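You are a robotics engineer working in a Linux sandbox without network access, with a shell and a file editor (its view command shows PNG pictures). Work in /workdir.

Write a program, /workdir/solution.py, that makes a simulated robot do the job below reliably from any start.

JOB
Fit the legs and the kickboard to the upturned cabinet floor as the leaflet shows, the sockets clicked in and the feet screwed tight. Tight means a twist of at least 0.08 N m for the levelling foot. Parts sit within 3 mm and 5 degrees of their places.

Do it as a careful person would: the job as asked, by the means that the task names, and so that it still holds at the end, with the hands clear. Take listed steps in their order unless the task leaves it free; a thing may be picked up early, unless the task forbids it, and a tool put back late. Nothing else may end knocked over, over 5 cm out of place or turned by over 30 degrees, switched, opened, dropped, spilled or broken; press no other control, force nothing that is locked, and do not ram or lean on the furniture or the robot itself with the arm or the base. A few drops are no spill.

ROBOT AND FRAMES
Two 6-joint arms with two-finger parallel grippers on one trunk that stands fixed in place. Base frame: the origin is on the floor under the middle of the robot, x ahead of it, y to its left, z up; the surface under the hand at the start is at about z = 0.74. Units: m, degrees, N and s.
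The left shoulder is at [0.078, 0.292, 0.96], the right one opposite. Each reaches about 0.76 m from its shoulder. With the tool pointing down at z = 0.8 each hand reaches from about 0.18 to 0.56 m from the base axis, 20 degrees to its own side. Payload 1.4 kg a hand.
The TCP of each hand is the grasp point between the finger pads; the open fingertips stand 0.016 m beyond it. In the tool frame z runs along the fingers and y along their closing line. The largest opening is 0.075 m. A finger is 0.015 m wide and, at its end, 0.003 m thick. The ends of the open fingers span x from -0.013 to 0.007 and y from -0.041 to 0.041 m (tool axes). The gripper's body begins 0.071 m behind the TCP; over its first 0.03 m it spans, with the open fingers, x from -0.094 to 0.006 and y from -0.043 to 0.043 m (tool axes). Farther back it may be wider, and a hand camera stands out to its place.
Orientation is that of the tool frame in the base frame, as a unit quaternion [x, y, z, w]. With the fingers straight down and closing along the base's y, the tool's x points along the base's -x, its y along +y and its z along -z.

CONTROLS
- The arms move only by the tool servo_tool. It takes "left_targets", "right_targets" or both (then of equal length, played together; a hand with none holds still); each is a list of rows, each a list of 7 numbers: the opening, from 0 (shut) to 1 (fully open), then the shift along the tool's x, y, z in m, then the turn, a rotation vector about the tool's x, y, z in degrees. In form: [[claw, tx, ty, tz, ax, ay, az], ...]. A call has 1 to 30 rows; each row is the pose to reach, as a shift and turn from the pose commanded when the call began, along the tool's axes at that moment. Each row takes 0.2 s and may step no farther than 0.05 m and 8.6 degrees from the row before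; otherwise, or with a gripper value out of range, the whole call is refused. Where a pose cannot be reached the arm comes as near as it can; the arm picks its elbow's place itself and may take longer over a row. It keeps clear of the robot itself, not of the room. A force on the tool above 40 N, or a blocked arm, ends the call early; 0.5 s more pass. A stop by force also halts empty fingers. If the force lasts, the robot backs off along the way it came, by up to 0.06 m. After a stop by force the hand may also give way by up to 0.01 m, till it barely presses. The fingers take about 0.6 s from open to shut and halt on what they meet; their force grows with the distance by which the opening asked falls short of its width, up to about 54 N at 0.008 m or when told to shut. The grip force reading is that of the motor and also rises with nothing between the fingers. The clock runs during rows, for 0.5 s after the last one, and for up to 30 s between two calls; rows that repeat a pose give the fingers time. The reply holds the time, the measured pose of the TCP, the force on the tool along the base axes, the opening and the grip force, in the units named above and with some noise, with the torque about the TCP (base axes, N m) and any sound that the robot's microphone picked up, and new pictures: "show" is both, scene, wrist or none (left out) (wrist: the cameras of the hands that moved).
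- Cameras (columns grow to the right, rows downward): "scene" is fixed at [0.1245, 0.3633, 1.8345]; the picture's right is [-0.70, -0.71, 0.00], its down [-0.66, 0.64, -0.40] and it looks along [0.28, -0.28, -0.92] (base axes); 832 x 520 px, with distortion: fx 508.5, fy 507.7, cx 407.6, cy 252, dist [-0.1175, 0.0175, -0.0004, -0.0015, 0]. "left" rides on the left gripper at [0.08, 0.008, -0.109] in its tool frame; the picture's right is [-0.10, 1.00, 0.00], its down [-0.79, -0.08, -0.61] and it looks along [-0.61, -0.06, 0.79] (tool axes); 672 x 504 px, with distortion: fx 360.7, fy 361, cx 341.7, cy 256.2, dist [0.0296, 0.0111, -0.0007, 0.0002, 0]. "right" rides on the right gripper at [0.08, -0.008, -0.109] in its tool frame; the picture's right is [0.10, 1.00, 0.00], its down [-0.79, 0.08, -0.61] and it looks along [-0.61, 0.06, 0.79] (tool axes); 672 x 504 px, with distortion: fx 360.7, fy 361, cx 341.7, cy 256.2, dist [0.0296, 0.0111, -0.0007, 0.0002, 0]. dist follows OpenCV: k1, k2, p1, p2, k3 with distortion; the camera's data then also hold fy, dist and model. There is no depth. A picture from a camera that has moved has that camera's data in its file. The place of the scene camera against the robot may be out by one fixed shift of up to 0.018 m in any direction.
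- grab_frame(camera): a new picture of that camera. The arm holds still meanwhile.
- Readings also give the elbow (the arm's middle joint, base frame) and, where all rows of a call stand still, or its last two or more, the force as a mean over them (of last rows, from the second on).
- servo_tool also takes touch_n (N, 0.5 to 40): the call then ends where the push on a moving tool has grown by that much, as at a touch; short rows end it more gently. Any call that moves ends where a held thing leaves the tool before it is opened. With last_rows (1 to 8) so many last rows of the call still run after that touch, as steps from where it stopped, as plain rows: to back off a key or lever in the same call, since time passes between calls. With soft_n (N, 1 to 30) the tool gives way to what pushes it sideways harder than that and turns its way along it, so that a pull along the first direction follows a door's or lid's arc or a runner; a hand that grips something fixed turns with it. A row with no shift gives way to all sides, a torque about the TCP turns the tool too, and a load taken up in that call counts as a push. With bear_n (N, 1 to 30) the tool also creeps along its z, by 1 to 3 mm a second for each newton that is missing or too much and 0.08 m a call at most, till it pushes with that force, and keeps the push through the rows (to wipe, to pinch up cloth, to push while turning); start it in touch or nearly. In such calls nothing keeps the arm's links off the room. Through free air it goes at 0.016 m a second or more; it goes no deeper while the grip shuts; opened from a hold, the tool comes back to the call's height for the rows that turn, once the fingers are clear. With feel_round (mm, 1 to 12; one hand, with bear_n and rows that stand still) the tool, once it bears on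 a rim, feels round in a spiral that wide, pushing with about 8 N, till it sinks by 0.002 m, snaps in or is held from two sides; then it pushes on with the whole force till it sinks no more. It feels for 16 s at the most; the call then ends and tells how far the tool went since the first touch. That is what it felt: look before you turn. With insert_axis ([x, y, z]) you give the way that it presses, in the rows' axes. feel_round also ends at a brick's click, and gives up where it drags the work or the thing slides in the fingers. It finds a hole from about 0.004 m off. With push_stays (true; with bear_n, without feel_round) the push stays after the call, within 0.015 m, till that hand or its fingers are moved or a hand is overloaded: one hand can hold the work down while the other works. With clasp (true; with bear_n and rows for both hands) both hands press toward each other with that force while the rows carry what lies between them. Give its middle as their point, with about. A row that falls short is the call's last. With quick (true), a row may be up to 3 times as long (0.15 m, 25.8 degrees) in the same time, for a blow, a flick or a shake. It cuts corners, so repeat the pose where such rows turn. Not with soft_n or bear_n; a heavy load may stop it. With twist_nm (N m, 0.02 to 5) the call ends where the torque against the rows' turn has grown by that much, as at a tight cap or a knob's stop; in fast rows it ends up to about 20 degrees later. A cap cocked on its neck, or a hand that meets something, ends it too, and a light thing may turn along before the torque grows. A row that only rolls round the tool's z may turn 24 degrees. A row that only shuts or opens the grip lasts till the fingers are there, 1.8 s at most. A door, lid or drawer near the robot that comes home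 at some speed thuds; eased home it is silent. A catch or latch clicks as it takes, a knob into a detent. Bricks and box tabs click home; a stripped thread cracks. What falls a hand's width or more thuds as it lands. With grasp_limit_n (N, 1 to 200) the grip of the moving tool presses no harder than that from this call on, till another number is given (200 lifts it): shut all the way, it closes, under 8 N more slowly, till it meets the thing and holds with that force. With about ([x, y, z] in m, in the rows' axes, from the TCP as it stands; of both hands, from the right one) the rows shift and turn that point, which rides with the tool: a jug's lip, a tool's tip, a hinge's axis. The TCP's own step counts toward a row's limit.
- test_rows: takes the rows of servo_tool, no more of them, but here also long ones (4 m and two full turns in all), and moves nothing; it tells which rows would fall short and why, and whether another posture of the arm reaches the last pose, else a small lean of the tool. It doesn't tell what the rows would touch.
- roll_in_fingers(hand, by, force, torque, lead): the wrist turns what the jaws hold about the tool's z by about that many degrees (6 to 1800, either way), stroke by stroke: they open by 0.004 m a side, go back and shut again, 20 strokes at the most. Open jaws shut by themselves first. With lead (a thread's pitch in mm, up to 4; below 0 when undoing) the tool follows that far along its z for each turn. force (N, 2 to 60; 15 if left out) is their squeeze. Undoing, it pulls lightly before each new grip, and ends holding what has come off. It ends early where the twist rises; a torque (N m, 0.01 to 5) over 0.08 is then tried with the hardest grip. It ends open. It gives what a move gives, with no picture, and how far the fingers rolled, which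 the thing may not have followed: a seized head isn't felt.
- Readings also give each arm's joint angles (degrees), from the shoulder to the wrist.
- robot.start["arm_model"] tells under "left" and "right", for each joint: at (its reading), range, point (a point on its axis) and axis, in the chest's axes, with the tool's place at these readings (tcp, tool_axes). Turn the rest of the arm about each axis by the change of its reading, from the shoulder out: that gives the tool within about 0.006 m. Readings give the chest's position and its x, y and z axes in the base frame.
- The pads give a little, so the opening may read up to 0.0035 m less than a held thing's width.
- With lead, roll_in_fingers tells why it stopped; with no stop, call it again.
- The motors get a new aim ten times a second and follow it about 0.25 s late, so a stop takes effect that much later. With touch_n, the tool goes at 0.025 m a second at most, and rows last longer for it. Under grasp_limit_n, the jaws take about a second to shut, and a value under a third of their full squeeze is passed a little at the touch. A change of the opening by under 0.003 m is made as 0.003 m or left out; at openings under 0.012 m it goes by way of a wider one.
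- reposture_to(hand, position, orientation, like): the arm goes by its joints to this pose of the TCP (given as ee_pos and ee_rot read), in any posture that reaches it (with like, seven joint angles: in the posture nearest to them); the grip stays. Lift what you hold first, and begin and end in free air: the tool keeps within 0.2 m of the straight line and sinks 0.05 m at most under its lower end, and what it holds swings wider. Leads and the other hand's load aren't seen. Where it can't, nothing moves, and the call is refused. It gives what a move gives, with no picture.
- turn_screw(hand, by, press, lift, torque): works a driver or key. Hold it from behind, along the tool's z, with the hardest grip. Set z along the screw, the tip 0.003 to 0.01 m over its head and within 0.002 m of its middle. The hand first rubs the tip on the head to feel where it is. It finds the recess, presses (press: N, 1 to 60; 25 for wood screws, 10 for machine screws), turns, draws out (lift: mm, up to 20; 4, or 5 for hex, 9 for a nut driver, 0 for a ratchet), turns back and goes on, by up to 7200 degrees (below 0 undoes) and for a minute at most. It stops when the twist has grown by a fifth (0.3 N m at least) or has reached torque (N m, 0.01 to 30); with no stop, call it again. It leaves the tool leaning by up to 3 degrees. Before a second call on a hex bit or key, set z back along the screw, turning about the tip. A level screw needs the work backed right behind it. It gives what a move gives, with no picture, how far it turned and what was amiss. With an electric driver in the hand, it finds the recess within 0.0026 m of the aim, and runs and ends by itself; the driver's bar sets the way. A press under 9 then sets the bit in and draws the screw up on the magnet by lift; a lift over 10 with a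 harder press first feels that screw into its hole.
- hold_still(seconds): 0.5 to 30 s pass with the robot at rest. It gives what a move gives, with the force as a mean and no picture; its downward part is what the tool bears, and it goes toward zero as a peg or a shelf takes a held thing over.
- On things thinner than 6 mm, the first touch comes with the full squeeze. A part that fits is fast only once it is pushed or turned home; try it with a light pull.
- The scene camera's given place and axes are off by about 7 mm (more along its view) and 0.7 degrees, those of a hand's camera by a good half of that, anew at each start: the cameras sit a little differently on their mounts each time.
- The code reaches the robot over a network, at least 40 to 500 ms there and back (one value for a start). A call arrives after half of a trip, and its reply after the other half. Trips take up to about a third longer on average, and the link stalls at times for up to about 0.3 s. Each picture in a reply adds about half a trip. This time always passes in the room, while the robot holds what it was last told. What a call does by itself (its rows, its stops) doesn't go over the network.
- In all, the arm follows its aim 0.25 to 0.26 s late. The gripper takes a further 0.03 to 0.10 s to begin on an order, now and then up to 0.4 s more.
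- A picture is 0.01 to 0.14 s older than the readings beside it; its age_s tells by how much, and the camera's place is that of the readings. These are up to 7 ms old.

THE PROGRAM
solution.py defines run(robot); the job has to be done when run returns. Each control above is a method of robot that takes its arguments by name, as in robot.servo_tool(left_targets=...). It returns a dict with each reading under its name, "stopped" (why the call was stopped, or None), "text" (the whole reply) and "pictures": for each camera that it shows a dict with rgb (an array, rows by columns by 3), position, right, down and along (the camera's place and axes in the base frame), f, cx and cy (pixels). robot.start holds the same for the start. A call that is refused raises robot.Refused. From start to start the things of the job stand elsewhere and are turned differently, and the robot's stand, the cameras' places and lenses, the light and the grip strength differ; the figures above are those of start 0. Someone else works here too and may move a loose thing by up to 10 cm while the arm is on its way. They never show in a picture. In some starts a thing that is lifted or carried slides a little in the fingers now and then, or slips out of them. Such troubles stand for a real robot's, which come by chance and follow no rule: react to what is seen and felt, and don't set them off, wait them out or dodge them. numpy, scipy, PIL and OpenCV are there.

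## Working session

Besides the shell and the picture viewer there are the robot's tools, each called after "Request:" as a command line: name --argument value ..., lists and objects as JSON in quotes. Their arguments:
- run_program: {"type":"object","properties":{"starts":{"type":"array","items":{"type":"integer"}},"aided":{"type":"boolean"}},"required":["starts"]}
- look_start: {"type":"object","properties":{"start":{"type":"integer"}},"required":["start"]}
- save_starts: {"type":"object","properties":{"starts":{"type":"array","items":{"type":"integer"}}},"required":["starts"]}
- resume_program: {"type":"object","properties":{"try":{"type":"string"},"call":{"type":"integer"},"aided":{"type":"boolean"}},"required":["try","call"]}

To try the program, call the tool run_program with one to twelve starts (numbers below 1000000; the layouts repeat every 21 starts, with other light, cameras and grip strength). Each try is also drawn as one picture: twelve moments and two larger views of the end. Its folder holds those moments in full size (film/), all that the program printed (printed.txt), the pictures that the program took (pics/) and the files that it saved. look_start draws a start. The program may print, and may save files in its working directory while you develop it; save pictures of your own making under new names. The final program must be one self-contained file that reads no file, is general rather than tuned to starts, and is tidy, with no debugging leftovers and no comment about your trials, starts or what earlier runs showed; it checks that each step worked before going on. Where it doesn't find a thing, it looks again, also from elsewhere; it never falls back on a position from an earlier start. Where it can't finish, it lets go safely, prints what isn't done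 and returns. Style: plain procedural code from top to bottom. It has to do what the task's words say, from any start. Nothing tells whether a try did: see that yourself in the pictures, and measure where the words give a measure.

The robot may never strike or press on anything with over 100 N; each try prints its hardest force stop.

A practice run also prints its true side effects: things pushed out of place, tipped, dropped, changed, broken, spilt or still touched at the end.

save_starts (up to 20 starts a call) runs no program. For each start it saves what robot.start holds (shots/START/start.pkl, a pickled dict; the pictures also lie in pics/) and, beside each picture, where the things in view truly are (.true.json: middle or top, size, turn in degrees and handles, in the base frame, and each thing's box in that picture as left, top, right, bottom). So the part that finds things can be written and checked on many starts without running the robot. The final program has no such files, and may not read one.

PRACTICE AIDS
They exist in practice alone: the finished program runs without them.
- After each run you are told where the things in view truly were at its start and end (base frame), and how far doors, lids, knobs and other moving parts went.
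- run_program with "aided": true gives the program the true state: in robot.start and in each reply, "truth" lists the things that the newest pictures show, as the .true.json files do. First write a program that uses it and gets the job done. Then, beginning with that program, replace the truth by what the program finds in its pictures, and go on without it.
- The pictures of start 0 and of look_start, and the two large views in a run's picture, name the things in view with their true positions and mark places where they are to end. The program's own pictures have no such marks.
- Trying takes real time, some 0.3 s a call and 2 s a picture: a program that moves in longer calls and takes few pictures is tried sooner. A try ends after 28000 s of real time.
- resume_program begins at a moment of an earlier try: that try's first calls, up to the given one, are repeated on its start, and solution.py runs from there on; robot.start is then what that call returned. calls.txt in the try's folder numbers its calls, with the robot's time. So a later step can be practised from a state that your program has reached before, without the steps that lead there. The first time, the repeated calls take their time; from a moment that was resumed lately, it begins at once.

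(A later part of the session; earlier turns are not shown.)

```bash
cd /workdir; cat src/p30_arm.py src/p40_moving.py src/p45_clearance.py
```

```text
# ---------------------------------------------------------------- arm geometry

SHOULDER = {hand: np.array([0.06, 0.3 * SIDE[hand], 0.9599]) for hand in HANDS}
LOWEST = np.array([-100, -50, 24, -84, 6, -114]) * DEG
HIGHEST = np.array([125, 114, 168, 84, 174, 114]) * DEG
MIDWAY = np.array([20, 30, 90, 40, 90, 0]) * DEG
DOWN = np.diag([-1.0, 1.0, -1.0])
# Carries poses as an arm reads them to where they are; the robot doesn't stand quite level.
STANCE = {hand: np.eye(4) for hand in HANDS}


def chain(hand, q):
    """Tool pose, joint places and joint axes; q may hold many postures."""
    side, q = SIDE[hand], np.asarray(q)
    base = STANCE[hand][:3, :3] @ rot_z(-side * q[..., 0])
    upper = base @ rot_y(q[..., 1])
    fore = upper @ rot_y(q[..., 2] - np.pi / 2)
    wrist = fore @ rot_y(q[..., 3])
    swung = wrist @ rot_z(side * (q[..., 4] - np.pi / 2))
    rolled = swung @ rot_x(-side * q[..., 5])
    links = [0 * base[..., 0], 0.02 * base[..., 0], 0.264 * upper[..., 2],
             fore @ (0.245, 0, 0.06), 0.074 * wrist[..., 0], 0 * base[..., 0]]
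    places = apply(STANCE[hand], SHOULDER[hand]) + np.cumsum(np.stack(links, -2), -2)
    axes = np.stack([-side * base[..., 2], base[..., 1], base[..., 1], base[..., 1],
                     side * wrist[..., 2], -side * swung[..., 0]], -2)
    tool = frame(rolled @ rot_y(np.pi / 2), places[..., 5, :] + rolled @ (0.1663, 0, -0.044))
    return tool, places, axes


def tool_at(hand, q):
    return chain(hand, q)[0]


def jacobian(hand, q, point=None):
    tool, places, axes = chain(hand, q)
    return np.vstack([np.cross(axes, (tool[:3, 3] if point is None else point) - places).T, axes.T])


def joints_for(hand, tool):
    """The posture for each tool pose; the elbow comes out straight where it is too far."""
    tool = inverse(STANCE[hand]) @ tool
    side, turn = SIDE[hand], tool[..., :3, :3]
    centre = tool[..., :3, 3] - turn @ (0.044, 0, 0.1663) - SHOULDER[hand]
    bearing = np.arctan2(centre[..., 1], centre[..., 0])
    local = rot_z(-bearing) @ turn
    dip = wrap(np.arctan2(-local[..., 2, 2], local[..., 0, 2]) - np.pi / 2) + np.pi / 2
    swing = np.arcsin(np.clip(local[..., 1, 2], -1, 1))
    rest = rot_z(-swing) @ rot_y(-dip) @ local
    roll = np.arctan2(rest[..., 2, 1], rest[..., 1, 1])
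    out = np.hypot(centre[..., 0], centre[..., 1]) - 0.02 - 0.074 * np.cos(dip)
    up = centre[..., 2] + 0.074 * np.sin(dip)
    upper, fore = 0.264, np.hypot(0.245, 0.06)
    bend = np.arccos(np.clip((out ** 2 + up ** 2 - upper ** 2 - fore ** 2) / (2 * upper * fore),
                             -1, 1))
    lift = np.arctan2(out, up) - np.arctan2(fore * np.sin(bend), upper + fore * np.cos(bend))
    elbow = bend + np.arctan2(0.06, 0.245)
    return np.stack([-side * bearing, lift, elbow, dip - lift - elbow + np.pi / 2,
                     np.pi / 2 + side * swing, -side * roll], -1)


def leeway(q):
    """The angle that is left to the nearest joint limit."""
    return np.minimum(q - LOWEST, HIGHEST - q).min(-1)


def bearing_of(hand, point):
    away = point - SHOULDER[hand]
    return np.arctan2(away[..., 1], away[..., 0])


def hand_turn(yaw, pitch, lean=0.0):
    """Fingers down, pitched away from the camera's side, then turned about the vertical."""
    return rot_z(yaw) @ rot_y(-np.asarray(pitch)) @ rot_x(lean) @ DOWN


def weight_torques(hand, q):
    tool, places, axes = chain(hand, q)
    middles = (places[..., 1:4, :] + places[..., 2:5, :]) / 2
    masses = [(1.47, middles[..., 0, :], 2), (0.98, middles[..., 1, :], 3),
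              (0.47, middles[..., 2, :], 4), (1.0, places[..., 5, :] + 0.07 * tool[..., :3, 2], 6)]
    return sum((np.cross(point[..., None, :] - places, -9.8 * mass * UP) * axes).sum(-1)
               * (np.arange(6) < carriers) for mass, point, carriers in masses)


# An arm's errors: joint offsets, the camera's seat, sag per N m, joint gains, and its stance.
ERRORS = np.r_[np.zeros(12), np.array([0, 0.02, 0.12, 0.4, 0.15, 0]) * DEG, np.zeros(11)]
ERROR_SPREAD = np.r_[np.full(6, 1.6 * DEG), spread(3, 0.6),
                     np.array([0.01, 0.03, 0.1, 0.3, 0.5, 0.01]) * DEG, np.full(6, 0.003),
                     0.002, 0.002, 0.004, 0.6 * DEG, 0.9 * DEG]
PLAY = np.array([0.15, 0.02, 0.0, 0.09, 0.13, 0.07]) * DEG


def joint_error(hand, q, way, errors):
    """True minus read joint angles; way tells to which side each motor pulls."""
    return (errors[:6] + errors[12:18] * weight_torques(hand, q) + errors[18:24] * (q - MIDWAY)
            - PLAY * way)


def stance_of(hand, errors):
    return moved(frame(place=SHOULDER[hand]), np.r_[errors[24:], 0]) @ frame(place=-SHOULDER[hand])


# ---------------------------------------------------------------- moving

WORLD = {}
ARMS = {}
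STIFFNESS = np.array([80.0, 80.0, 80.0, 12.0, 10.0, 10.0])
FRICTION = np.array([0.42, 1.35, 1.05, 1.05, 0.95, 0.68]) * DEG
RUN_UP = np.array([1.0, 1.8, 1.5, -3.0, 1.6, 1.3]) * DEG
WIDEST = 0.075
BOARD_WEIGHT = 3.2


def picture_pose(picture):
    turn = Rotation.from_matrix(np.c_[picture["right"], picture["down"], picture["along"]])
    return frame(turn.as_matrix(), picture["position"])


def read_joints(hand, reply):
    """The joint readings, sharpened by the finer reading of the tool's pose."""
    q = np.array(reply[hand + "_joint angles"])[[0, 1, 3, 4, 5, 6]] * DEG
    read = STANCE[hand] @ frame(Rotation.from_quat(reply[hand + "_ee_rot"]).as_matrix(),
                                reply[hand + "_ee_pos"])
    scale = spread(0.1, 0.08)
    rows = np.vstack([jacobian(hand, q) / scale[:, None], np.eye(6) / (0.04 * DEG)])
    misses = np.r_[step_between(tool_at(hand, q), read) / scale, np.zeros(6)]
    return q + np.linalg.lstsq(rows, misses, rcond=None)[0]


def begin(robot):
    WORLD.update(robot=robot, reply=robot.start, things=[], sightings=[], sounds="", floor=None,
                 views=[], failed=[], known=False, ground=None, random=np.random.default_rng(0),
                 white={hand: np.full(3, 180.0) for hand in HANDS})
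    for hand in HANDS:
        STANCE[hand] = np.eye(4)
        q = read_joints(hand, robot.start)
        ARMS[hand] = {
            "q": q, "aim": q, "way": np.zeros(6), "claw": 1.0, "held": None, "opening": WIDEST,
            "errors": ERRORS.copy(), "calibrated": False, "drag": np.c_[np.zeros(6), FRICTION],
            "doubt": np.tile(np.diag([0.7, 0.2]) ** 2, (6, 1, 1)),
            "picture": robot.start["pictures"][hand],
            "seat": inverse(tool_at(hand, q)) @ picture_pose(robot.start["pictures"][hand])}


def burden(hand, q):
    """How far the weight of the board, if the hand holds it, bends each joint."""
    held = ARMS[hand]["held"]
    if not held or held["thing"]["kind"] != "board":
        return np.zeros(6)
    middle = apply(tool_at(hand, q) @ held["grip"], 0.055 * UP)
    return jacobian(hand, q, middle)[2] * BOARD_WEIGHT / STIFFNESS


def note(reply):
    """Take over the readings of a reply."""
    WORLD["reply"] = reply
    WORLD["sounds"] += str(reply.get("heard") or "")
    for hand, arm in ARMS.items():
        arm["q"] = read_joints(hand, reply)
        arm["opening"] = reply[hand + "_opening"]
        lag = arm["aim"] - arm["q"] - arm["drag"][:, 0] - burden(hand, arm["q"])
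        arm["way"] = np.tanh(3 * lag / FRICTION)
    return reply


def posture(hand):
    """The true joint angles."""
    arm = ARMS[hand]
    return arm["q"] + joint_error(hand, arm["q"], arm["way"], arm["errors"])


def tool_now(hand):
    return tool_at(hand, posture(hand))


def as_read(hand, q, way=0.0):
    errors = ARMS[hand]["errors"]
    return q - joint_error(hand, q - errors[:6], way, errors)


def rows_through(hand, aims, pace):
    """The aims with as many more between them as the pace needs."""
    rows, last = [], ARMS[hand]["aim"]
    for aim in aims:
        ends = tool_at(hand, np.linspace(last, aim, 5))
        steps = np.array([step_between(a, b) for a, b in zip(ends, ends[1:])])
        size = 4 * max(np.linalg.norm(steps[:, :3], axis=1).max() / 0.042,
                       np.linalg.norm(steps[:, 3:], axis=1).max() / (7.5 * DEG))
        rows += list(np.linspace(last, aim, max(1, int(np.ceil(size / pace))) + 1)[1:])
        last = aim
    return rows


def send(hand, aims, claw=None, **options):
    """Play joint aims, one a row. After a stop the robot aims at where the arm stands."""
    arm = ARMS[hand]
    arm["claw"] = arm["claw"] if claw is None else float(np.clip(claw, 0, 1))
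    aims = np.clip(aims, LOWEST - [3, 3, 6, 3, 3, 3] * np.array(DEG), HIGHEST + 3 * DEG)
    turned = np.abs(aims - arm["aim"]).sum(1).max()
    parts = np.array_split(aims, int(np.ceil(len(aims) / (30 if turned < 100 * DEG else 13))))
    for part in parts:
        steps = inverse(tool_at(hand, arm["aim"])) @ tool_at(hand, part)
        rows = np.c_[np.full(len(part), arm["claw"]), steps[:, :3, 3],
                     vector_of(steps[:, :3, :3]) / DEG]
        extra = {k: v for k, v in options.items() if k != "show" or part is parts[-1]}
        reply = WORLD["robot"].servo_tool(**{hand + "_targets": rows.tolist()}, **extra)
        arm["aim"] = part[-1]
        if reply["stopped"]:
            arm["aim"] = read_joints(hand, reply)
            loosen(hand, 1.0)
            return note(reply)
        note(reply)
        if any(key.startswith(hand + " hand out of reach") for key in reply):
            return dict(take_aim(hand), stopped="out of reach", pictures={})
    return reply


def loosen(hand, degrees):
    """Allow for a change of what lies between the aims and the joints."""
    ARMS[hand]["doubt"][:, 0, 0] += degrees ** 2


def learn_drag(hand, before, way):
    """Update each joint's sag and friction from how far it trails its aim."""
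    arm = ARMS[hand]
    went = (arm["q"] - before) / DEG
    lag = arm["aim"] - arm["q"] - burden(hand, arm["q"])
    for j in range(6):
        doubt = arm["doubt"][j] + np.diag([1.0, 0.3]) * min(0.004 + 0.004 * abs(went[j]), 0.08)
        side = np.sign(went[j]) if abs(went[j]) > 0.08 else way[j]
        row = np.array([1.0, side])
        miss = lag[j] - row @ arm["drag"][j]
        if side != 0 and (abs(went[j]) > 0.08 or miss * side > 0):
            gain = doubt @ row / (row @ doubt @ row + 0.2 ** 2)
            arm["drag"][j] += gain * miss
            doubt = doubt - np.outer(gain, row @ doubt)
        arm["drag"][j, 1] = np.clip(arm["drag"][j, 1], 0.5 * FRICTION[j], 1.6 * FRICTION[j])
        arm["doubt"][j] = doubt


def follow(hand, postures, pace=1.0, claw=None, load=0.0, free=True, rest=1, **options):
    """Move through true postures, leading each joint by its friction.

    load holds joint torques to add, for each posture or for all. Only free moves teach the drag.
    """
    arm = ARMS[hand]
    before, last, way, aims = arm["q"], posture(hand), np.zeros(6), []
    postures = np.atleast_2d(postures)
    for q, torque in zip(postures, np.broadcast_to(load, postures.shape)):
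        moves = np.abs(q - last) > 0.1 * DEG
        way = np.where(moves, np.sign(q - last), way)
        side = np.where(way != 0, way, arm["way"])
        lead = (arm["drag"][:, 0] + arm["drag"][:, 1] * (side + way) / 2 + torque / STIFFNESS
                + burden(hand, q))
        if not aims and np.abs(q - last).max() > 2 * DEG and free:
            aims.append(before + lead)
        aims.append(as_read(hand, q, side) + lead)
        last = np.where(moves, q, last)
    rows = rows_through(hand, aims[:1], 1.0) if len(aims) > len(postures) else []
    start, arm["aim"] = arm["aim"], rows[-1] if rows else arm["aim"]
    rows += rows_through(hand, aims[bool(rows):], pace)
    arm["aim"] = start
    reply = send(hand, np.array(rows + rows[-1:] * rest), claw, **options)
    if free and not reply["stopped"] and arm["q"][2] > 34 * DEG:
        learn_drag(hand, before, way)
    return reply


def straight(hand, start, goal, step=0.015):
    """Postures along the straight way between two tool poses, without the first."""
    change = step_between(start, goal)
    count = int(max(np.linalg.norm(change[:3]) / step, np.linalg.norm(change[3:]) / (6 * DEG))) + 1
    return joints_for(hand, np.array([moved(start, change * (i + 1) / count)
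                                      for i in range(count)]))


def glide(hand, goal, pace=0.5, **options):
    return follow(hand, straight(hand, tool_now(hand), goal), pace, **options)


def run_in(hand, q, joints=1.0, **options):
    """Come down to a posture with a run-up for the joints; from rest they would jump."""
    start = q - joints * RUN_UP
    unhindered(hand, follow(hand, [start], 0.3))
    return unhindered(hand, follow(hand, np.linspace(start, q, 6)[1:], rest=2, **options))


def trim(hand, point, miss, **options):
    """Make up for a level miss of a point by the wrist alone, which stops more exactly."""
    q = posture(hand)
    q[3:5] -= np.linalg.solve(jacobian(hand, q, point)[:2, 3:5], miss[:2])
    return run_in(hand, q, np.array([0, 0, 0, 0.6, 1, 0]), **options)


def set_claw(hand, opening, rows=4, **options):
    return send(hand, np.array([ARMS[hand]["aim"]] * rows), opening / WIDEST, **options)


def take_aim(hand, q=None):
    """Give the arm a known aim again, after a call that has shifted it by itself."""
    arm = ARMS[hand]
    aim = arm["q"] + arm["drag"][:, 0] if q is None else q
    tool = inverse(STANCE[hand]) @ tool_at(hand, aim)
    reply = WORLD["robot"].reposture_to(hand=hand, position=tool[:3, 3].tolist(),
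                                        orientation=Rotation.from_matrix(tool[:3, :3]).as_quat()
                                        .tolist())
    arm["aim"] = aim
    return note(reply)


# ---------------------------------------------------------------- keeping clear

# What each thing takes up, in mm: middle, half sizes, and whether it is round about z.
BULK = {
    "socket": [((0, 0, 8), (29, 29, 8), False), ((0, 0, 27), (23, 23, 11), True)],
    "leg": [((0, 0, 47.5), (16, 16, 47.5), True)],
    "foot": [((0, 0, 15), (10, 10, 15), True), ((0, 0, 39), (17, 17, 9), True),
             ((0, 0, 56), (27, 27, 8), True)],
    "clip": [((0, 0, 8), (21, 21, 8), True), ((0, 29, 8), (10, 10, 8), False)],
    "floor": [((0, 0, -8), (170, 120, 8), False)],
    "board": [((0, 0, 57.5), (170, 8, 57.5), False), ((-115, -12, 38), (15, 5, 16), False),
              ((115, -12, 38), (15, 5, 16), False)],
    "stand": [((0, 0, 15), (69, 30, 15), False)],
    "block": [((0, 0, 21), (78, 78, 21), False)],
    "leaflet": [((0, 0, z + 19), (215, 97 - 0.36 * z, 19), False) for z in range(0, 265, 38)],
    "trunk": [((40, 0, 800), (146, 456, 58), False), ((-20, 0, 1300), (75, 75, 500), True)],
    "shoulders": [((60, y, 900), (72, 72, 120), True) for y in (-300, 300)],
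}
TRUNK = {"kind": "trunk", "pose": np.eye(4)}


def finger_balls():
    balls = []
    for z, far, radius in ((14, -10, 2), (7, -13, 2), (0, -18, 2.5), (-8, -25, 3.5), (-17, -33, 5),
                           (-28, -42, 7), (-42, -55, 10), (-58, -85, 11)):
        for x in np.linspace(7 - radius, far + radius, int(-far / (6 + radius)) + 2):
            balls.append((x, radius, z, radius))
    return np.array(balls) * MM


FINGER_BALLS = finger_balls()
BODY_BALLS = MM * np.array(
    [(x, y, -82, 14) for x in (-80, -56, -32, -8) for y in (-32, -11, 11, 32)]
    + [(-44, 0, -120, 34), (-44, 0, -160, 38), (15, 0, -125, 8), (35, 0, -122, 8),
       (55, 0, -119, 8)]
    + [(x, y, z, radius) for x, z, radius in ((78, -118, 12), (88, -137, 18)) for y in (-6, 6)])


def skin(kind):
    """Points on a thing's surface."""
    points = []
    for middle, half, round_ in BULK[kind]:
        if round_:
            points.append(middle + prism(circle(half[0], 12), -half[2], half[2]))
            points.append(middle + layers((circle(half[0], 12), 0)))
        else:
            points.append(np.add(middle, box(*(np.linspace(-h, h, int(h / 12) + 2) for h in half))))
    return np.vstack(points) * MM


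SKINS = {kind: skin(kind) for kind in ("socket", "leg", "foot", "clip", "board")}


def distance_to(thing, points):
    back, shape = inverse(thing["pose"]) / MM, np.shape(points)[:-1]
    local = (back[:3, :3] @ np.reshape(points, (-1, 3)).T + back[:3, 3:]).astype(np.float32)
    nearest = np.inf
    for middle, half, round_ in BULK[thing["kind"]]:
        x, y, z = (np.abs(row - at) for row, at in zip(local, middle))
        out = [np.sqrt(x * x + y * y) - half[0]] if round_ else [x - half[0], y - half[1]]
        out.append(z - half[2])
        nearest = np.minimum(nearest, np.sqrt(sum(np.maximum(way, 0) ** 2 for way in out))
                             + np.minimum(np.maximum.reduce(out), 0))
    return nearest.reshape(shape) * MM


def hand_balls(opening):
    finger = FINGER_BALLS + (0, opening / 2, 0, 0)
    return np.vstack([finger, finger * (1, -1, 1, 1), BODY_BALLS])


def arm_balls(hand, q):
    """Middles and radii of balls that cover the arm's links."""
    places = chain(hand, q)[1]
    spots = [(1, 0.5, 0.045), (1, 1.0, 0.06), (2, 0.25, 0.05), (2, 0.5, 0.04), (2, 0.75, 0.04),
             (2, 1.0, 0.045), (3, 0.6, 0.05)]
    middles = [places[..., j, :] * (1 - part) + places[..., j + 1, :] * part for j, part, _ in spots]
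    return np.stack(middles, -2), np.array([radius for _, _, radius in spots])


def gaps(middles, radii, things, table=True):
    """The least distance of each row of balls from the things; far ones aren't measured."""
    gap = (middles[..., 2] - radii).min(-1) - TABLE if table else np.ones(middles.shape[:-2])
    centres = (middles[:, 0] + middles[:, -1]) / 2
    size = np.sqrt(((middles - centres[:, None]) ** 2 @ np.ones(3)).max(-1)) + radii.max()
    for thing in things:
        near = distance_to(thing, centres) - size < np.minimum(gap, 0.045)
        if near.any():
            gap[near] = np.minimum(gap[near], (distance_to(thing, middles[near]) - radii).min(-1))
    return gap


def obstacles(*but):
    held = [arm["held"]["thing"] for arm in ARMS.values() if arm["held"]]
    return [t for t in WORLD["things"] if not any(t is other for other in list(but) + held)]


def drawn(*but):
    """The things that show in pictures, and aren't held."""
    return obstacles(*but) + [TRUNK]


def other_hand(hand):
    return HANDS[hand == "left"]


def clearance(hand, postures, opening, things, load=np.zeros((0, 4))):
    """For each posture, how clear the arm is of the things, and of the robot by its readings."""
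    balls = np.vstack([hand_balls(opening), load])
    gap = np.minimum(gaps(apply(tool_at(hand, postures), balls[:, :3]), balls[:, 3], things + [TRUNK]),
                     gaps(*arm_balls(hand, postures), things + [TRUNK]))
    postures = as_read(hand, postures)
    own, sizes = arm_balls(hand, postures)
    middles = apply(tool_at(hand, postures), balls[:, :3])
    body = [{"kind": kind, "pose": STANCE[hand]} for kind in ("trunk", "shoulders")]
    upper = np.sqrt((middles - own[:, :1]) ** 2 @ np.ones(3)) - balls[:, 3] - 0.055
    return np.min([gap, gaps(middles, balls[:, 3], body, False) - 0.004, upper.min(-1),
                   gaps(own, sizes, body[:1], False)], 0)


def load_balls(hand):
    """Points that cover what the hand holds, as balls."""
    held = ARMS[hand]["held"]
    points = apply(held["grip"], SKINS[held["thing"]["kind"]]) if held else np.zeros((0, 3))
    return np.c_[points, np.zeros(len(points))]


def rough_balls(hand, q):
    """A few balls that cover the whole arm."""
    balls = MM * np.array([(-10, 0, -10, 50), (-44, 0, -75, 75), (-44, 0, -150, 45),
                           (30, 0, -120, 20), (80, 0, -114, 25)])
    return np.vstack([np.column_stack(arm_balls(hand, q)),
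                      np.c_[apply(tool_at(hand, q), balls[:, :3]), balls[:, 3]]])


def room(hand, postures):
    """For each posture, how clear the arm and its load are of the things and the robot."""
    postures, opening = np.atleast_2d(postures), ARMS[hand]["opening"]
    held = ARMS[other_hand(hand)]["held"]
    loads = [dict(held["thing"], pose=part_now(other_hand(hand)))] if held else []
    gap = clearance(hand, postures, opening, obstacles() + loads, load_balls(hand))
    balls = np.vstack([hand_balls(opening), load_balls(hand)])
    own, sizes = arm_balls(hand, postures)
    middles = np.concatenate([apply(tool_at(hand, postures), balls[:, :3]), own], -2)
    for *middle, radius in rough_balls(other_hand(hand), posture(other_hand(hand))):
        apart = np.linalg.norm(middles - middle, axis=-1) - np.r_[balls[:, 3], sizes] - radius
        gap = np.minimum(gap, apart.min(-1) - 0.01)
    return gap


def way_room(hand, postures, margin):
    """The least room along joint moves; near its ends the way needs no more than they have."""
    path = np.vstack([np.linspace(a, b, int(np.abs(a - b).max() / (2.5 * DEG)) + 2)
                      for a, b in zip(postures, postures[1:])])
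    gap = room(hand, path)
    places = tool_at(hand, path)[:, :3, 3]
    need = np.full(len(path), margin)
    for end in (0, -1):
        apart = np.linalg.norm(places - places[end], axis=1) + 0.1 * np.abs(path - path[end]).max(1)
        need = np.minimum(need, gap[end] - 0.004 + 0.25 * apart)
    return (gap - need).min()


def lifted(hand, q, height):
    """The posture that has the hand and its load above that height, tipped as little as it can."""
    tool, _, axes = chain(hand, q)
    balls = np.vstack([hand_balls(ARMS[hand]["opening"]), load_balls(hand)])
    outward = np.cross(axes[1], UP)
    for tip, back in sorted(product(range(0, 50, 4), range(0, 30, 2)), key=lambda c: c[0] + 3 * c[1]):
        pose = moved(tool, np.r_[-0.01 * back * outward, -tip * DEG * axes[1]])
        rise = height - (apply(pose, balls[:, :3])[:, 2] - balls[:, 3]).min()
        if rise <= 0 and not tip and not back:
            return q
        higher = joints_for(hand, shifted(pose, max(rise, 0) * UP))
        if leeway(higher) > min(leeway(q), 0):
            return higher
    return q


def ways_to(hand, goal):
    """Ways worth trying: over all that may stand on the table, unless the goal is near."""
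    start = posture(hand)
    if np.abs(step_between(*tool_at(hand, np.array([start, goal]))) / spread(120, 25)).max() < 1:
        yield [start, goal]
    for height in (0.865, 0.9, 0.93, 0.97, 1.02):
        first, last = lifted(hand, start, height), lifted(hand, goal, height)
        yield [start, first, last, goal]
        yield [start, first, lifted(hand, (first + last) / 2, height), last, goal]
    for _ in range(60):
        height = WORLD["random"].uniform(0.87, 1.02)
        ends = [lifted(hand, q, height) for q in (start, goal)]
        between = np.clip(np.array(ends) + WORLD["random"].normal(0, 18 * DEG, (2, 6)), LOWEST, HIGHEST)
        yield [start, ends[0], *between, ends[1], goal]


def plan_way(hand, goal, margin=0.03):
    """Postures that lead to the goal, raised as far as the things on the way need it."""
    best, most = None, -0.5 * margin
    for way in ways_to(hand, goal):
        spare = way_room(hand, way, margin)
        if spare > most:
            best, most = [b for a, b in zip(way, way[1:]) if np.abs(a - b).max() > 0] or [goal], spare
        if spare >= 0:
            break
    return best


def unhindered(hand, reply):
    if reply["stopped"]:
        raise RuntimeError("the %s arm was stopped: %s" % (hand, reply["stopped"]))
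    return reply


def travel(hand, goal, pace=1.0, **options):
    """Go to a posture by a clear way."""
    way = plan_way(hand, goal)
    if way is None:
        raise RuntimeError("the %s arm has no clear way" % hand)
    reply = follow(hand, way, pace, **options)
    return unhindered(hand, reply)


def park(hand):
    goal = np.array([-35, -25, 75, 60, 90, 0]) * DEG
    if np.abs(posture(hand) - goal).max() > 6 * DEG:
        travel(hand, goal)
```

```bash
cd /workdir; cat src/p50_calibration.py src/p55_survey.py
```

```text
# ---------------------------------------------------------------- the floor, and calibration by it

FLOOR_TOP = TABLE + 0.016
SEATS = np.array([(-115, -75, 0), (115, -75, 0), (-115, 52, 0), (115, 52, 0)]) * MM
HOLES = np.array([seat + (x * MM, y * MM, 0) for seat in SEATS for x, y in PEGS])


def camera_at(hand, q, way, errors):
    tool = inverse(STANCE[hand]) @ tool_at(hand, q + joint_error(hand, q, way, errors))
    return stance_of(hand, errors) @ tool @ frame(turn_of(errors[9:12]), errors[6:9]) @ ARMS[hand]["seat"]


def place_view(view):
    """Put a hand camera's view where the present calibration has it."""
    hand, errors = view["hand"], ARMS[view["hand"]]["errors"]
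    view["pose"] = camera_at(hand, view["q"], view["way"], errors)
    view["tool"] = tool_at(hand, view["q"] + joint_error(hand, view["q"], view["way"], errors))
    view["own"] = hand_things(view["tool"], view["opening"]) + view["beside"]
    return view


def arm_things(hand):
    """Shapes that cover an arm in the other hand's pictures."""
    balls = rough_balls(hand, posture(hand))
    return hand_things(tool_now(hand), ARMS[hand]["opening"]) + [
        {"kind": "link", "pose": frame(place=ball[:3])} for ball in np.delete(balls, 7, 0)]


def hand_view(hand, reply=None):
    """The view in a reply, or a new one."""
    pictures = reply["pictures"] if reply else {}
    if hand not in pictures:
        pictures = WORLD["robot"].grab_frame(camera=hand)["pictures"]
    arm = ARMS[hand]
    view = make_view(pictures[hand], None, WORLD["white"][hand])
    q = joints_for(hand, STANCE[hand] @ picture_pose(pictures[hand]) @ inverse(arm["seat"]))
    return place_view(dict(view, hand=hand, q=q, way=arm["way"], opening=arm["opening"],
                           beside=arm_things(other_hand(hand))))


def view_from(hand, q):
    """The view that a posture would give, without a new picture."""
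    view = make_view(ARMS[hand]["picture"], None, WORLD["white"][hand])
    return place_view(dict(view, hand=hand, q=as_read(hand, q), way=0.0,
                           opening=ARMS[hand]["opening"], beside=arm_things(other_hand(hand))))


def floor_things(pose):
    return [{"kind": "floor", "pose": pose}] + [
        {"kind": "holes", "pose": pose @ frame(place=seat)} for seat in SEATS]


def dark_dots(view, height, radius):
    """Pixels of the dark dots that could be round holes of that radius at that height."""
    grey = cv2.GaussianBlur(view["rgb"].mean(2), (0, 0), 0.7)
    size = 2 * int(radius * view["f"][0] / (view["pose"][2, 3] - height) * 1.6) + 7
    ground = cv2.morphologyEx(grey, cv2.MORPH_CLOSE,
                              cv2.getStructuringElement(cv2.MORPH_ELLIPSE, (size, size)))
    _, _, stats, middles = cv2.connectedComponentsWithStats((grey < 0.72 * ground).astype(np.uint8))
    rays = to_rays(view, middles)
    depth = (view["pose"][2, 3] - height) / np.maximum(-rays[:, 2], 0.05)
    area = np.pi * (radius * view["f"][0] / depth) ** 2 * np.maximum(-rays[:, 2], 0.05)
    filled = stats[:, 4] > 0.4 * stats[:, 2] * stats[:, 3]
    return middles[filled & (stats[:, 4] > 0.3 * area) & (stats[:, 4] < 2.5 * area)]


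def floor_guesses(view):
    """Floor poses that would explain the holes in a view, the likeliest first."""
    pixels = dark_dots(view, FLOOR_TOP, 0.0047)
    if len(pixels) < 6:
        return []
    dots = on_level(view, pixels, FLOOR_TOP)
    first, second = np.nonzero(np.triu(np.abs(cdist(dots, dots) - 0.0566) < 0.008))
    middles = (dots[first] + dots[second]) / 2
    middles = middles[(np.abs(cdist(middles, dots) - 0.0283) < 0.005).sum(1) >= 3]
    found = {}
    for (a, b), (k, l) in product(combinations(middles, 2), permutations(SEATS, 2)):
        if abs(np.linalg.norm(a - b) / np.linalg.norm(k - l) - 1) < 0.12:
            turn = rot_z(np.arctan2(*(b - a)[1::-1]) - np.arctan2(*(l - k)[1::-1]))
            pose = frame(turn, (a + b) / 2 - turn @ (k + l) / 2)
            apart = cdist(apply(pose, HOLES), dots)
            holes = np.nonzero(apart.min(1) < 0.014)[0]
            if len(holes) >= 6:
                found[tuple(zip(holes, apart.argmin(1)[holes]))] = pose
    guesses = []
    for pairs in sorted(found, key=len, reverse=True)[:6]:
        holes, seen = np.array(pairs).T
        pose = found[pairs]
        for width in (8, 4, 2, 1, 1):
            points = apply(pose, HOLES[holes])
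            miss = pixels[seen] - project(view, points)
            weight = np.tile(1 / (1 + (miss ** 2).sum(1) / width ** 2), 2)
            rows = np.vstack([edge_rows(view, points, np.tile(normal, (len(points), 1)), pose[:3, 3])
                              for normal in np.eye(2)])
            pose = moved(pose, np.linalg.solve((rows.T * weight) @ rows
                                               + np.diag(spread(10, 2) ** -2),
                                               rows.T @ (weight * miss.T.ravel())))
        guesses.append(pose)
    return guesses


def sight_floor(view):
    """The floor's fit in a view: from where it is known to be, else from its holes."""
    others = drawn(WORLD["floor"])
    if WORLD["floor"]:
        fit = fit_edges([view], floor_things(WORLD["floor"]["pose"]), others, spread(15, 2), (8, 4, 2, 2))
        if fit["share"] > 0.7 and fit["count"] > 80:
            return fit
    fits = [fit_edges([view], floor_things(guess), others, spread(15, 2), (8, 4, 2))
            for guess in floor_guesses(view)]
    fits = [fit for fit in fits if fit["share"] > 0.58 and fit["count"] > 60]
    return max(fits, key=lambda fit: fit["count"] * fit["share"], default=None)


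def balance_white(view, pose):
    """Scale a camera's colours so that the floor comes out white."""
    spots = apply(pose, box(np.linspace(-0.16, 0.16, 17), np.linspace(-0.11, 0.11, 12), [0]))
    pixels = project(view, spots)
    pixels = pixels[inside_picture(view, pixels, 2)].astype(int)
    colours = view["rgb"][pixels[:, 1], pixels[:, 0]]
    level = colours.sum(1)
    white = np.median(colours[level >= np.percentile(level, 60)], 0)
    WORLD["white"][view["hand"]] *= white
    view["rgb"] /= white


def add_sighting(view, fit):
    """Keep where the floor puts the camera, and how sure that is."""
    arm = fit["pose"][:3, 3] - view["pose"][:3, 3]
    carry = np.block([[np.eye(3), np.cross(arm, np.eye(3)).T], [np.zeros((3, 3)), np.eye(3)]])
    doubt = carry @ np.linalg.inv(fit["info"] / 4 + np.diag(spread(50, 10) ** -2)) @ carry.T
    rows = jacobian(view["hand"], view["q"], view["pose"][:3, 3])
    doubt += rows @ rows.T * (0.06 * DEG) ** 2 + np.diag(spread(0.2, 0.03) ** 2)
    WORLD["sightings"].append({
        "hand": view["hand"], "q": view["q"], "way": view["way"],
        "camera": inverse(fit["pose"]) @ view["pose"],
        "weight": np.linalg.cholesky(np.linalg.inv(doubt)).T})


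def calibrate():
    """Fit both arms' errors and the floor's place to all sightings."""
    start = WORLD["floor"]["pose"]
    count = len(ERRORS)
    groups = [(hand, k * count, {key: np.array([s[key] for s in WORLD["sightings"]
                                                 if s["hand"] == hand])
                                 for key in ("q", "way", "camera", "weight")})
              for k, hand in enumerate(HANDS)]

    def floor_of(x):
        return frame(rot_z(yaw_of(start) + 0.1 * x[-1]),
                     (*(start[:2, 3] + 0.1 * x[-3:-1]), FLOOR_TOP))

    def misses(x):
        parts = [x]
        for hand, at, seen in groups:
            if len(seen["q"]):
                cameras = camera_at(hand, seen["q"], seen["way"],
                                    ERRORS + ERROR_SPREAD * x[at:at + count])
                miss = (seen["weight"] @ step_between(cameras, floor_of(x) @ seen["camera"])[..., None])
                parts.append((miss / (1 + (miss ** 2).sum(1, keepdims=True) / 40) ** 0.35).ravel())
        return np.concatenate(parts)

    x = np.concatenate([(ARMS[hand]["errors"] - ERRORS) / ERROR_SPREAD for hand in HANDS]
                       + [np.zeros(3)])
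    x = least_squares(misses, x, method="lm", max_nfev=12 * len(x), xtol=1e-4, ftol=1e-4).x
    for hand, at, _ in groups:
        ARMS[hand]["errors"] = ERRORS + ERROR_SPREAD * x[at:at + count]
        STANCE[hand] = stance_of(hand, ARMS[hand]["errors"])
    move_floor(floor_of(x))


def move_floor(pose):
    change = pose @ inverse(WORLD["floor"]["pose"])
    for thing in WORLD["things"]:
        if "seat" in thing:
            thing["pose"] = change @ thing["pose"]
    WORLD["floor"]["pose"] = pose


def know_floor(view, fit):
    """Begin with a level floor where a first view has it."""
    eye, place = view["pose"][:3, 3], fit["pose"][:3, 3]
    place = eye + (place - eye) * (FLOOR_TOP - eye[2]) / (place[2] - eye[2])
    WORLD["floor"] = {"kind": "floor", "pose": frame(rot_z(yaw_of(fit["pose"])), place)}
    WORLD["things"].append(WORLD["floor"])


def lookouts(hand, point, distances, count):
    """Random postures from which the camera has the point, or one each, clear of the fingers."""
    random = WORLD["random"]
    turns = hand_turn(bearing_of(hand, point) + random.uniform(-80, 80, count) * DEG,
                      random.uniform(-35, 70, count) * DEG, random.uniform(-35, 35, count) * DEG)
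    spots = np.c_[random.uniform(-0.3, 0.3, count), random.uniform(-0.42, -0.15, count),
                  np.ones(count)]
    spots = apply(ARMS[hand]["seat"], unit(spots) * random.uniform(*distances, (count, 1)))
    postures = joints_for(hand, frame(turns, point - (turns @ spots[..., None])[..., 0]))
    return postures[leeway(postures) > 3 * DEG]


def high_and_clear(hand, postures, height):
    """Those postures that keep the hand above all that may stand on the table."""
    tips = apply(tool_at(hand, postures), hand_balls(WIDEST)[:, :3])
    postures = postures[(tips[..., 2] - 0.8 * np.maximum(tips[..., 0] - 0.55, 0)).min(1) > height]
    postures = postures[postures[:, 2] > 38 * DEG]
    return postures[room(hand, postures) > 0.04]


def calibration_tour(hand, count=12):
    """Look at the floor from postures that differ as much as they can."""
    middle = WORLD["floor"]["pose"][:3, 3] if WORLD["floor"] else np.array([0.38, 0.06, FLOOR_TOP])
    postures = high_and_clear(hand, lookouts(hand, middle, (0.28, 0.42), 4000), 0.935)
    postures = postures[tool_at(hand, postures)[:, 2, 2] < -np.cos(50 * DEG)]
    scale = np.array([3.0, 1.5, 1.0, 1.0, 1.5, 0.7])
    chosen = [np.argmin(np.abs((postures - np.median(postures, 0)) * scale).sum(1))]
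    while len(chosen) < count:
        chosen.append(np.argmax(cdist(postures * scale, postures[chosen] * scale).min(1)))
    todo, seen = list(postures[chosen]), 0
    while todo:
        near = int(np.argmin([np.abs(q - posture(hand)).sum() for q in todo])) if seen else 0
        view = hand_view(hand, travel(hand, todo.pop(near), rest=2, show="wrist"))
        fit = sight_floor(view)
        if fit is None:
            continue
        if not WORLD["floor"]:
            know_floor(view, fit)
        if not seen:
            balance_white(view, fit["pose"])
        seen += 1
        add_sighting(view, fit)
        calibrate()
        WORLD["views"].append(view)
    if seen < count // 2:
        raise RuntimeError("the %s camera doesn't find the cabinet floor" % hand)
    ARMS[hand]["calibrated"] = True


# ---------------------------------------------------------------- finding the things on the table

def level_grid(low, high, step):
    """Points on the table between two corners, in rows along y."""
    xs, ys = (np.arange(a, b, step) for a, b in zip(low, high))
    return np.stack(np.meshgrid(xs, ys, [TABLE], indexing="ij"), -1)[:, :, 0]


AREA = np.array([(0.15, -0.62), (0.95, 0.72)])
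CELL = 0.005
PLACES = level_grid(*AREA, CELL)
LEVELS = (np.arange(28) + 0.7) * CELL
COUNTS = {"socket": 4, "leg": 4, "clip": 2, "foot": 4, "board": 1}
# The ways in which a thing may lie: tilt, and the range and step of its headings.
RESTS = {"socket": [(0, 90, 15), (180, 90, 15), (105, 360, 20)],
         "leg": [(0, 1, 1), (90, 360, 15)],
         "foot": [(0, 1, 1), (180, 1, 1), (50, 360, 20), (68, 360, 20), (85, 360, 20)],
         "clip": [(0, 360, 15)], "board": [(0, 180, 3)], "block": [(0, 90, 3)],
         "leaflet": [(0, 180, 2)]}


def survey_postures(hand, count):
    """Postures whose pictures together show the hand's side of the table from several sides."""
    cells = level_grid(*AREA, 0.04).reshape(-1, 3) + 0.03 * UP
    cells = cells[(SIDE[hand] * cells[:, 1] > -0.03) & (cells[:, 0] < 0.79 + 0.07 * SIDE[hand])]
    aims = cells[WORLD["random"].integers(len(cells), size=5000)]
    postures = high_and_clear(hand, lookouts(hand, aims, (0.28, 0.5), len(aims)), 0.935)
    cameras = tool_at(hand, postures) @ ARMS[hand]["seat"]
    local = apply(inverse(cameras), cells)
    x, y = np.moveaxis(local[..., :2] / np.maximum(local[..., 2:], 0.01), -1, 0)
    rays = cells - cameras[:, None, :3, 3]
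    worth = ((np.abs(x) < 0.8) & (y > -0.6) & (y < np.where(np.abs(x) > 0.5, 0.05, -0.13))
             ) * np.minimum(0.4 / np.linalg.norm(rays, axis=-1), 1) ** 2
    rays, chosen = unit(rays), []
    for thing in things_of("board") + things_of("leaflet"):
        for back in np.arange(0, 0.25, 0.015):
            worth *= distance_to(thing, cells - back * rays) > 0
    while len(chosen) < count:
        chosen.append(np.argmax(worth.sum(1)))
        apart = np.linalg.norm(rays - rays[chosen[-1]], axis=-1)
        worth = worth * (1 - np.sqrt(worth[chosen[-1]] / (worth.max(0) + 1e-9))
                         * np.clip(0.9 - apart, 0.45, 1))
    return list(postures[chosen])


def survey_tour(hand, count=10):
    todo, views = survey_postures(hand, count), []
    while todo:
        near = int(np.argmin([np.abs(q - posture(hand)).sum() for q in todo]))
        views.append(hand_view(hand, travel(hand, todo.pop(near), claw=1.0, rest=2, show="wrist")))
    return views


def colour_maps(view, things):
    """Where a view shows each colour, and how far it sees there before a known thing; half size."""
    red, green, blue = cv2.split(cv2.GaussianBlur(view["rgb"], (0, 0), 1.0)[::2, ::2] + 0.02)
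    rays = to_rays(view, 2 * np.indices(red.shape)[::-1].reshape(2, -1).T) @ view["pose"][:3, :3]
    material, depth, _ = (a.reshape(red.shape) for a in cast(view, things + view["own"], rays[:, :2]))
    level = (red + green + blue) / 3
    dark, cool, verdant = level < 0.36, red < 1.18 * blue, green > 1.06 * red
    masks = {GREEN: verdant & ~dark, WOOD: red > 1.16 * green,
             WHITE: (red < 1.25 * blue) & ~verdant & (material != WHITE),
             BLACK: dark | cool & ~verdant & ((level < 0.55) | (material != WHITE))}
    maps = {colour: np.where(ndimage.maximum_filter(mask, 2), 1, np.where(dark, 0, -1))
            for colour, mask in masks.items()}
    return maps, np.where(ndimage.maximum_filter(material == HAND, 9),
                          ndimage.minimum_filter(depth, 9), ndimage.minimum_filter(depth, 3))


def volumes(views, things, colours):
    """Per colour and cell over the table, how well the views agree that the cell is of it."""
    points = (PLACES[:, :, None] + LEVELS[:, None] * UP).reshape(-1, 3).astype(np.float32)
    hits, misses = np.zeros((2, len(colours), len(points)), np.float32)
    for view in views:
        maps, depth = colour_maps(view, things)
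        back = inverse(view["pose"]).astype(np.float32)
        x, y, z = back[:3, :3] @ points.T + back[:3, 3:]
        seen = np.nonzero((np.abs(x) < z) & (np.abs(y) < 0.75 * z))[0]
        pixels = to_pixels(view, np.c_[x[seen], y[seen]] / z[seen, None])
        inside = inside_picture(view, pixels, 2)
        seen, (column, row) = seen[inside], np.rint(pixels[inside] / 2).astype(int).T
        weight = np.minimum(0.45 / z[seen], 1) ** 2 * (z[seen] < depth[row, column])
        for k, colour in enumerate(colours):
            value = maps[colour][row, column]
            hits[k, seen] += weight * (value > 0)
            misses[k, seen] += weight * (value < 0)
    agreement = np.exp(-misses / (0.6 + 0.12 * hits)) * (hits + 0.2) / (hits + 0.6)
    return agreement.reshape(len(colours), *PLACES.shape[:2], len(LEVELS))


def corners(kind):
    return np.vstack([piece["points"] for piece in SHAPES[kind]])


def resting(kind, turn):
    """The pose in which a thing, turned so, just touches the level plane z = 0."""
    return frame(turn, -(corners(kind) @ turn.T)[:, 2].min() * UP)


def template(kind, pose, levels):
    """Weights on cells: for those inside the thing, against those just outside of it."""
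    points = apply(pose, corners(kind))
    half = int(np.abs(points[:, :2]).max() / CELL) + 4
    across = np.arange(-half, half + 1) * CELL
    cells = np.stack(np.meshgrid(across, across, levels[levels < points[:, 2].max() + 0.016],
                                 indexing="ij"), -1)
    local = apply(inverse(pose), cells.reshape(-1, 3))
    gap = np.min([(local @ piece["planes"][:, :3].T + piece["planes"][:, 3]).max(1)
                  for piece in SHAPES[kind]], 0).reshape(cells.shape[:3])
    inside, shell = gap < 0.0005, (gap > 0.005) & (gap < 0.014)
    return (inside / inside.sum() - shell / shell.sum()).astype(np.float32)


def ground_at(points):
    """The height of what a part would stand on: table, cabinet floor, block or a hole in it."""
    ground = np.full(points.shape[:-1], TABLE)
    for thing in things_of("floor") + things_of("block"):
        local = np.abs(apply(inverse(thing["pose"]), points)[..., :2])
        if thing["kind"] == "floor":
            ground[(local < (0.17, 0.12)).all(-1)] = FLOOR_TOP
        else:
            ground[(local < 0.078).all(-1)] = TABLE + 0.041
            ground[np.linalg.norm(local - 0.04, axis=-1) < 0.008] = TABLE + 0.012
    return ground


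def match(volume, kind, rest, levels=slice(None)):
    """For each place on the table, the best score of a way to lie, and the pose that has it."""
    tilt, period, step = rest
    poses = np.array([resting(kind, rot_z(yaw * DEG) @ rot_x(tilt * DEG))
                      for yaw in range(0, period, step)])
    ground = ground_at(PLACES) - TABLE
    raises = np.rint(ground / CELL).astype(int)
    scores = np.zeros((len(poses), *ground.shape))
    for pose, score in zip(poses, scores):
        weights = np.moveaxis(template(kind, pose, LEVELS[levels]), 2, 0)
        for raised in np.unique(raises):
            slabs = np.moveaxis(volume[:, :, raised:][:, :, levels], 2, 0)
            score += (raises == raised) * sum(
                cv2.filter2D(slab, -1, weight, borderType=cv2.BORDER_REPLICATE)
                for slab, weight in zip(slabs, weights))
    return scores.max(0), shifted(poses[scores.argmax(0)], PLACES + ground[..., None] * UP)


def peak(scores):
    return np.unravel_index(scores.argmax(), scores.shape)


def fit_turned(views, thing, slack, reaches):
    """Fit a thing's edges; a leg's spigot and a foot's flats hardly show how they are turned."""
    others = drawn(thing)
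    fit = fit_edges(views, [thing], others, slack, reaches)
    turns = {"leg": (-30, 30), "foot": (-10, 10)}.get(thing["kind"], ()) if fit["share"] > 0.5 else ()
    return max([fit] + [fit_edges(views, [dict(thing, pose=fit["pose"] @ frame(rot_z(turn * DEG)))],
                                  others, slack, (4, 3, reaches[-1])) for turn in turns],
               key=lambda fit: fit["share"])


def slack_of(thing):
    """How far a thing at rest may be from where it is thought to be."""
    if abs(thing["pose"][2, 2]) < np.cos(10 * DEG):
        return spread(10, 12)
    return np.r_[0.01, 0.01, 0.01 if thing["kind"] == "board" else 0.001, 0.004, 0.004, 0.2]


def confirm(views, thing):
    """Fit a thing in the views that show it best, and tell the share and count of agreeing edges."""
    others, slack = drawn(thing), slack_of(thing)
    counts = np.array([len(visible_edges(view, [thing], others, 4, 6.0)[0]) for view in views])
    views = [views[k] for k in np.argsort(-counts)[:5] if counts[k] > max(0.4 * counts.max(), 4)]
    placed = dict(thing, pose=fit_turned(views, thing, slack, (12, 8, 5, 3))["pose"])
    fits = [fit_edges([view], [placed], others, slack / 3, (4, 2), spacing=2.0) for view in views]
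    dbg("confirm", thing["kind"], (middle_of(placed) / MM).round(), tilt_of(placed["pose"]) / DEG, np.mean([f["share"] for f in fits] or [0.0]))  #D
    return dict(placed, share=np.mean([fit["share"] for fit in fits] or [0.0]),
                count=sum(fit["count"] for fit in fits))


def find_fixture(views, volume, kind, levels):
    """Add the block or the board, from the best places of its colour."""
    scores, poses = match(volume, kind, RESTS[kind][0], levels)
    for _ in range(8):
        pose = poses[peak(scores)]
        thing = max((confirm(views, {"kind": kind, "pose": pose @ frame(rot_z(turn))})
                     for turn in (0, np.pi)), key=lambda thing: thing["count"] * thing["share"])
        if thing["share"] > 0.58:
            WORLD["things"].append(thing)
            return
        scores[np.linalg.norm(PLACES - pose[:3, 3], axis=-1) < 0.02] = 0


def overlaps(thing, depth):
    points = apply(thing["pose"], SKINS[thing["kind"]])
    return any(distance_to(other, points).min() < -depth for other in obstacles(thing)
               if other["kind"] in COUNTS)


def best_part(views, guesses, least):
    found = [confirm(views, thing) for thing in guesses if not overlaps(thing, 0.008)]
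    return max((thing for thing in found if thing["share"] > least and not overlaps(thing, 0.005)),
               key=lambda thing: thing["share"], default=None)


def swung(thing, angle):
    """The thing turned about the vertical through its middle."""
    middle = middle_of(thing)
    return dict(thing, pose=frame(rot_z(angle), middle) @ shifted(thing["pose"], -middle))


def find_parts(views, volume):
    """Add the loose parts, the clearest first; at each place all likely ways to lie compete."""
    maps = []
    for kind in ("socket", "leg", "clip", "foot"):
        for rest in RESTS[kind] * (len(things_of(kind)) < COUNTS[kind]):
            scores, poses = match(volume, kind, rest)
            maps.append((kind, rest[0], scores, poses, middle_of({"kind": kind, "pose": poses})))
    for _ in range(45):
        maps = [m for m in maps if len(things_of(m[0])) < COUNTS[m[0]] and m[2].max() > 0.28]
        if not maps:
            break
        most, middle = max(((m[2].max(), m[4][peak(m[2])]) for m in maps), key=lambda pair: pair[0])
        upright, fallen = [], []
        for kind, tilt, scores, poses, middles in maps:
            apart = np.linalg.norm((middles - middle)[..., :2], axis=-1)
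            place = peak(scores * (apart < 0.02))
            if scores[place] > 0.65 * most:
                (fallen if tilt else upright).append({"kind": kind, "pose": poses[place]})
            scores[apart < 0.012] = 0
        dbg("part", (middle / MM).round(), most)  #D
        turned = [swung(thing, turn * DEG) for thing in fallen for turn in range(45, 360, 45)
                  if tilt_of(thing["pose"]) < 3 and most > 0.45]
        thing = (best_part(views, upright, 0.78 - 0.25 * most) or best_part(views, fallen, 0.75)
                 or best_part(views, turned, 0.68))
        if thing:
            WORLD["things"].append(thing)
            for _, _, scores, _, middles in maps:
                scores[distance_to(thing, middles) < 0.012] = 0


def things_of(kind):
    return [t for t in WORLD["things"] if t["kind"] == kind]


def middle_of(thing):
    points = corners(thing["kind"])
    return apply(thing["pose"], (0, 0, (points[:, 2].min() + points[:, 2].max()) / 2))


def find_things(views):
    """Find all that isn't fitted anew."""
    WORLD["things"] = [t for t in WORLD["things"] if "seat" in t or t["kind"] in ("floor", "stand")]
    green, wood = volumes(views, drawn(), (GREEN, WOOD))
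    find_fixture(views, wood, "block", slice(5, 12, 2))
    if not things_of("board"):
        find_fixture(views, green, "board", slice(1, None, 4))
    if things_of("board") and not things_of("stand"):
        WORLD["things"].append({"kind": "stand",
                                "pose": standing(things_of("board")[0]["pose"], TABLE)})
    white, = volumes(views, drawn(), (WHITE,))
    scores, poses = match(white, "leaflet", RESTS["leaflet"][0], slice(0, 3))
    dbg("leaflet", scores.max(), poses[peak(scores)][:2, 3], yaw_of(poses[peak(scores)]) / DEG)  #D
    if scores.max() > 0.2:
        WORLD["things"].append({"kind": "leaflet", "pose": poses[peak(scores)]})
    find_parts(views, volumes(views, drawn(), (BLACK,))[0])


def refind_floor(views):
    """Follow the floor if it has been moved."""
    fits = [fit for fit in map(sight_floor, views[::2]) if fit]
    if fits:
        pose = standing(max(fits, key=lambda fit: fit["count"] * fit["share"])["pose"], FLOOR_TOP)
        if np.abs(step_between(WORLD["floor"]["pose"], pose) / spread(4, 1)).max() > 1:
            move_floor(pose)


def survey():
    """Look over the table, and once more from other places if something is missing."""
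    views, WORLD["views"] = [place_view(view) for view in WORLD["views"]], []
    for _ in range(2):
        for hand in HANDS[::-1]:
            park(other_hand(hand))
            views += survey_tour(hand)
        dbg_views(views)  #D
        if WORLD["ground"] is not None:
            refind_floor(views)
        find_things(views)
        dbg_world()  #D
        if all(len(things_of(kind)) == count for kind, count in COUNTS.items()):
            break
    if WORLD["ground"] is None:
        points = np.vstack([apply(t["pose"], corners(t["kind"])) for t in WORLD["things"]])
        WORLD["ground"] = ConvexHull(points[:, :2]).equations
    WORLD["known"] = True
```

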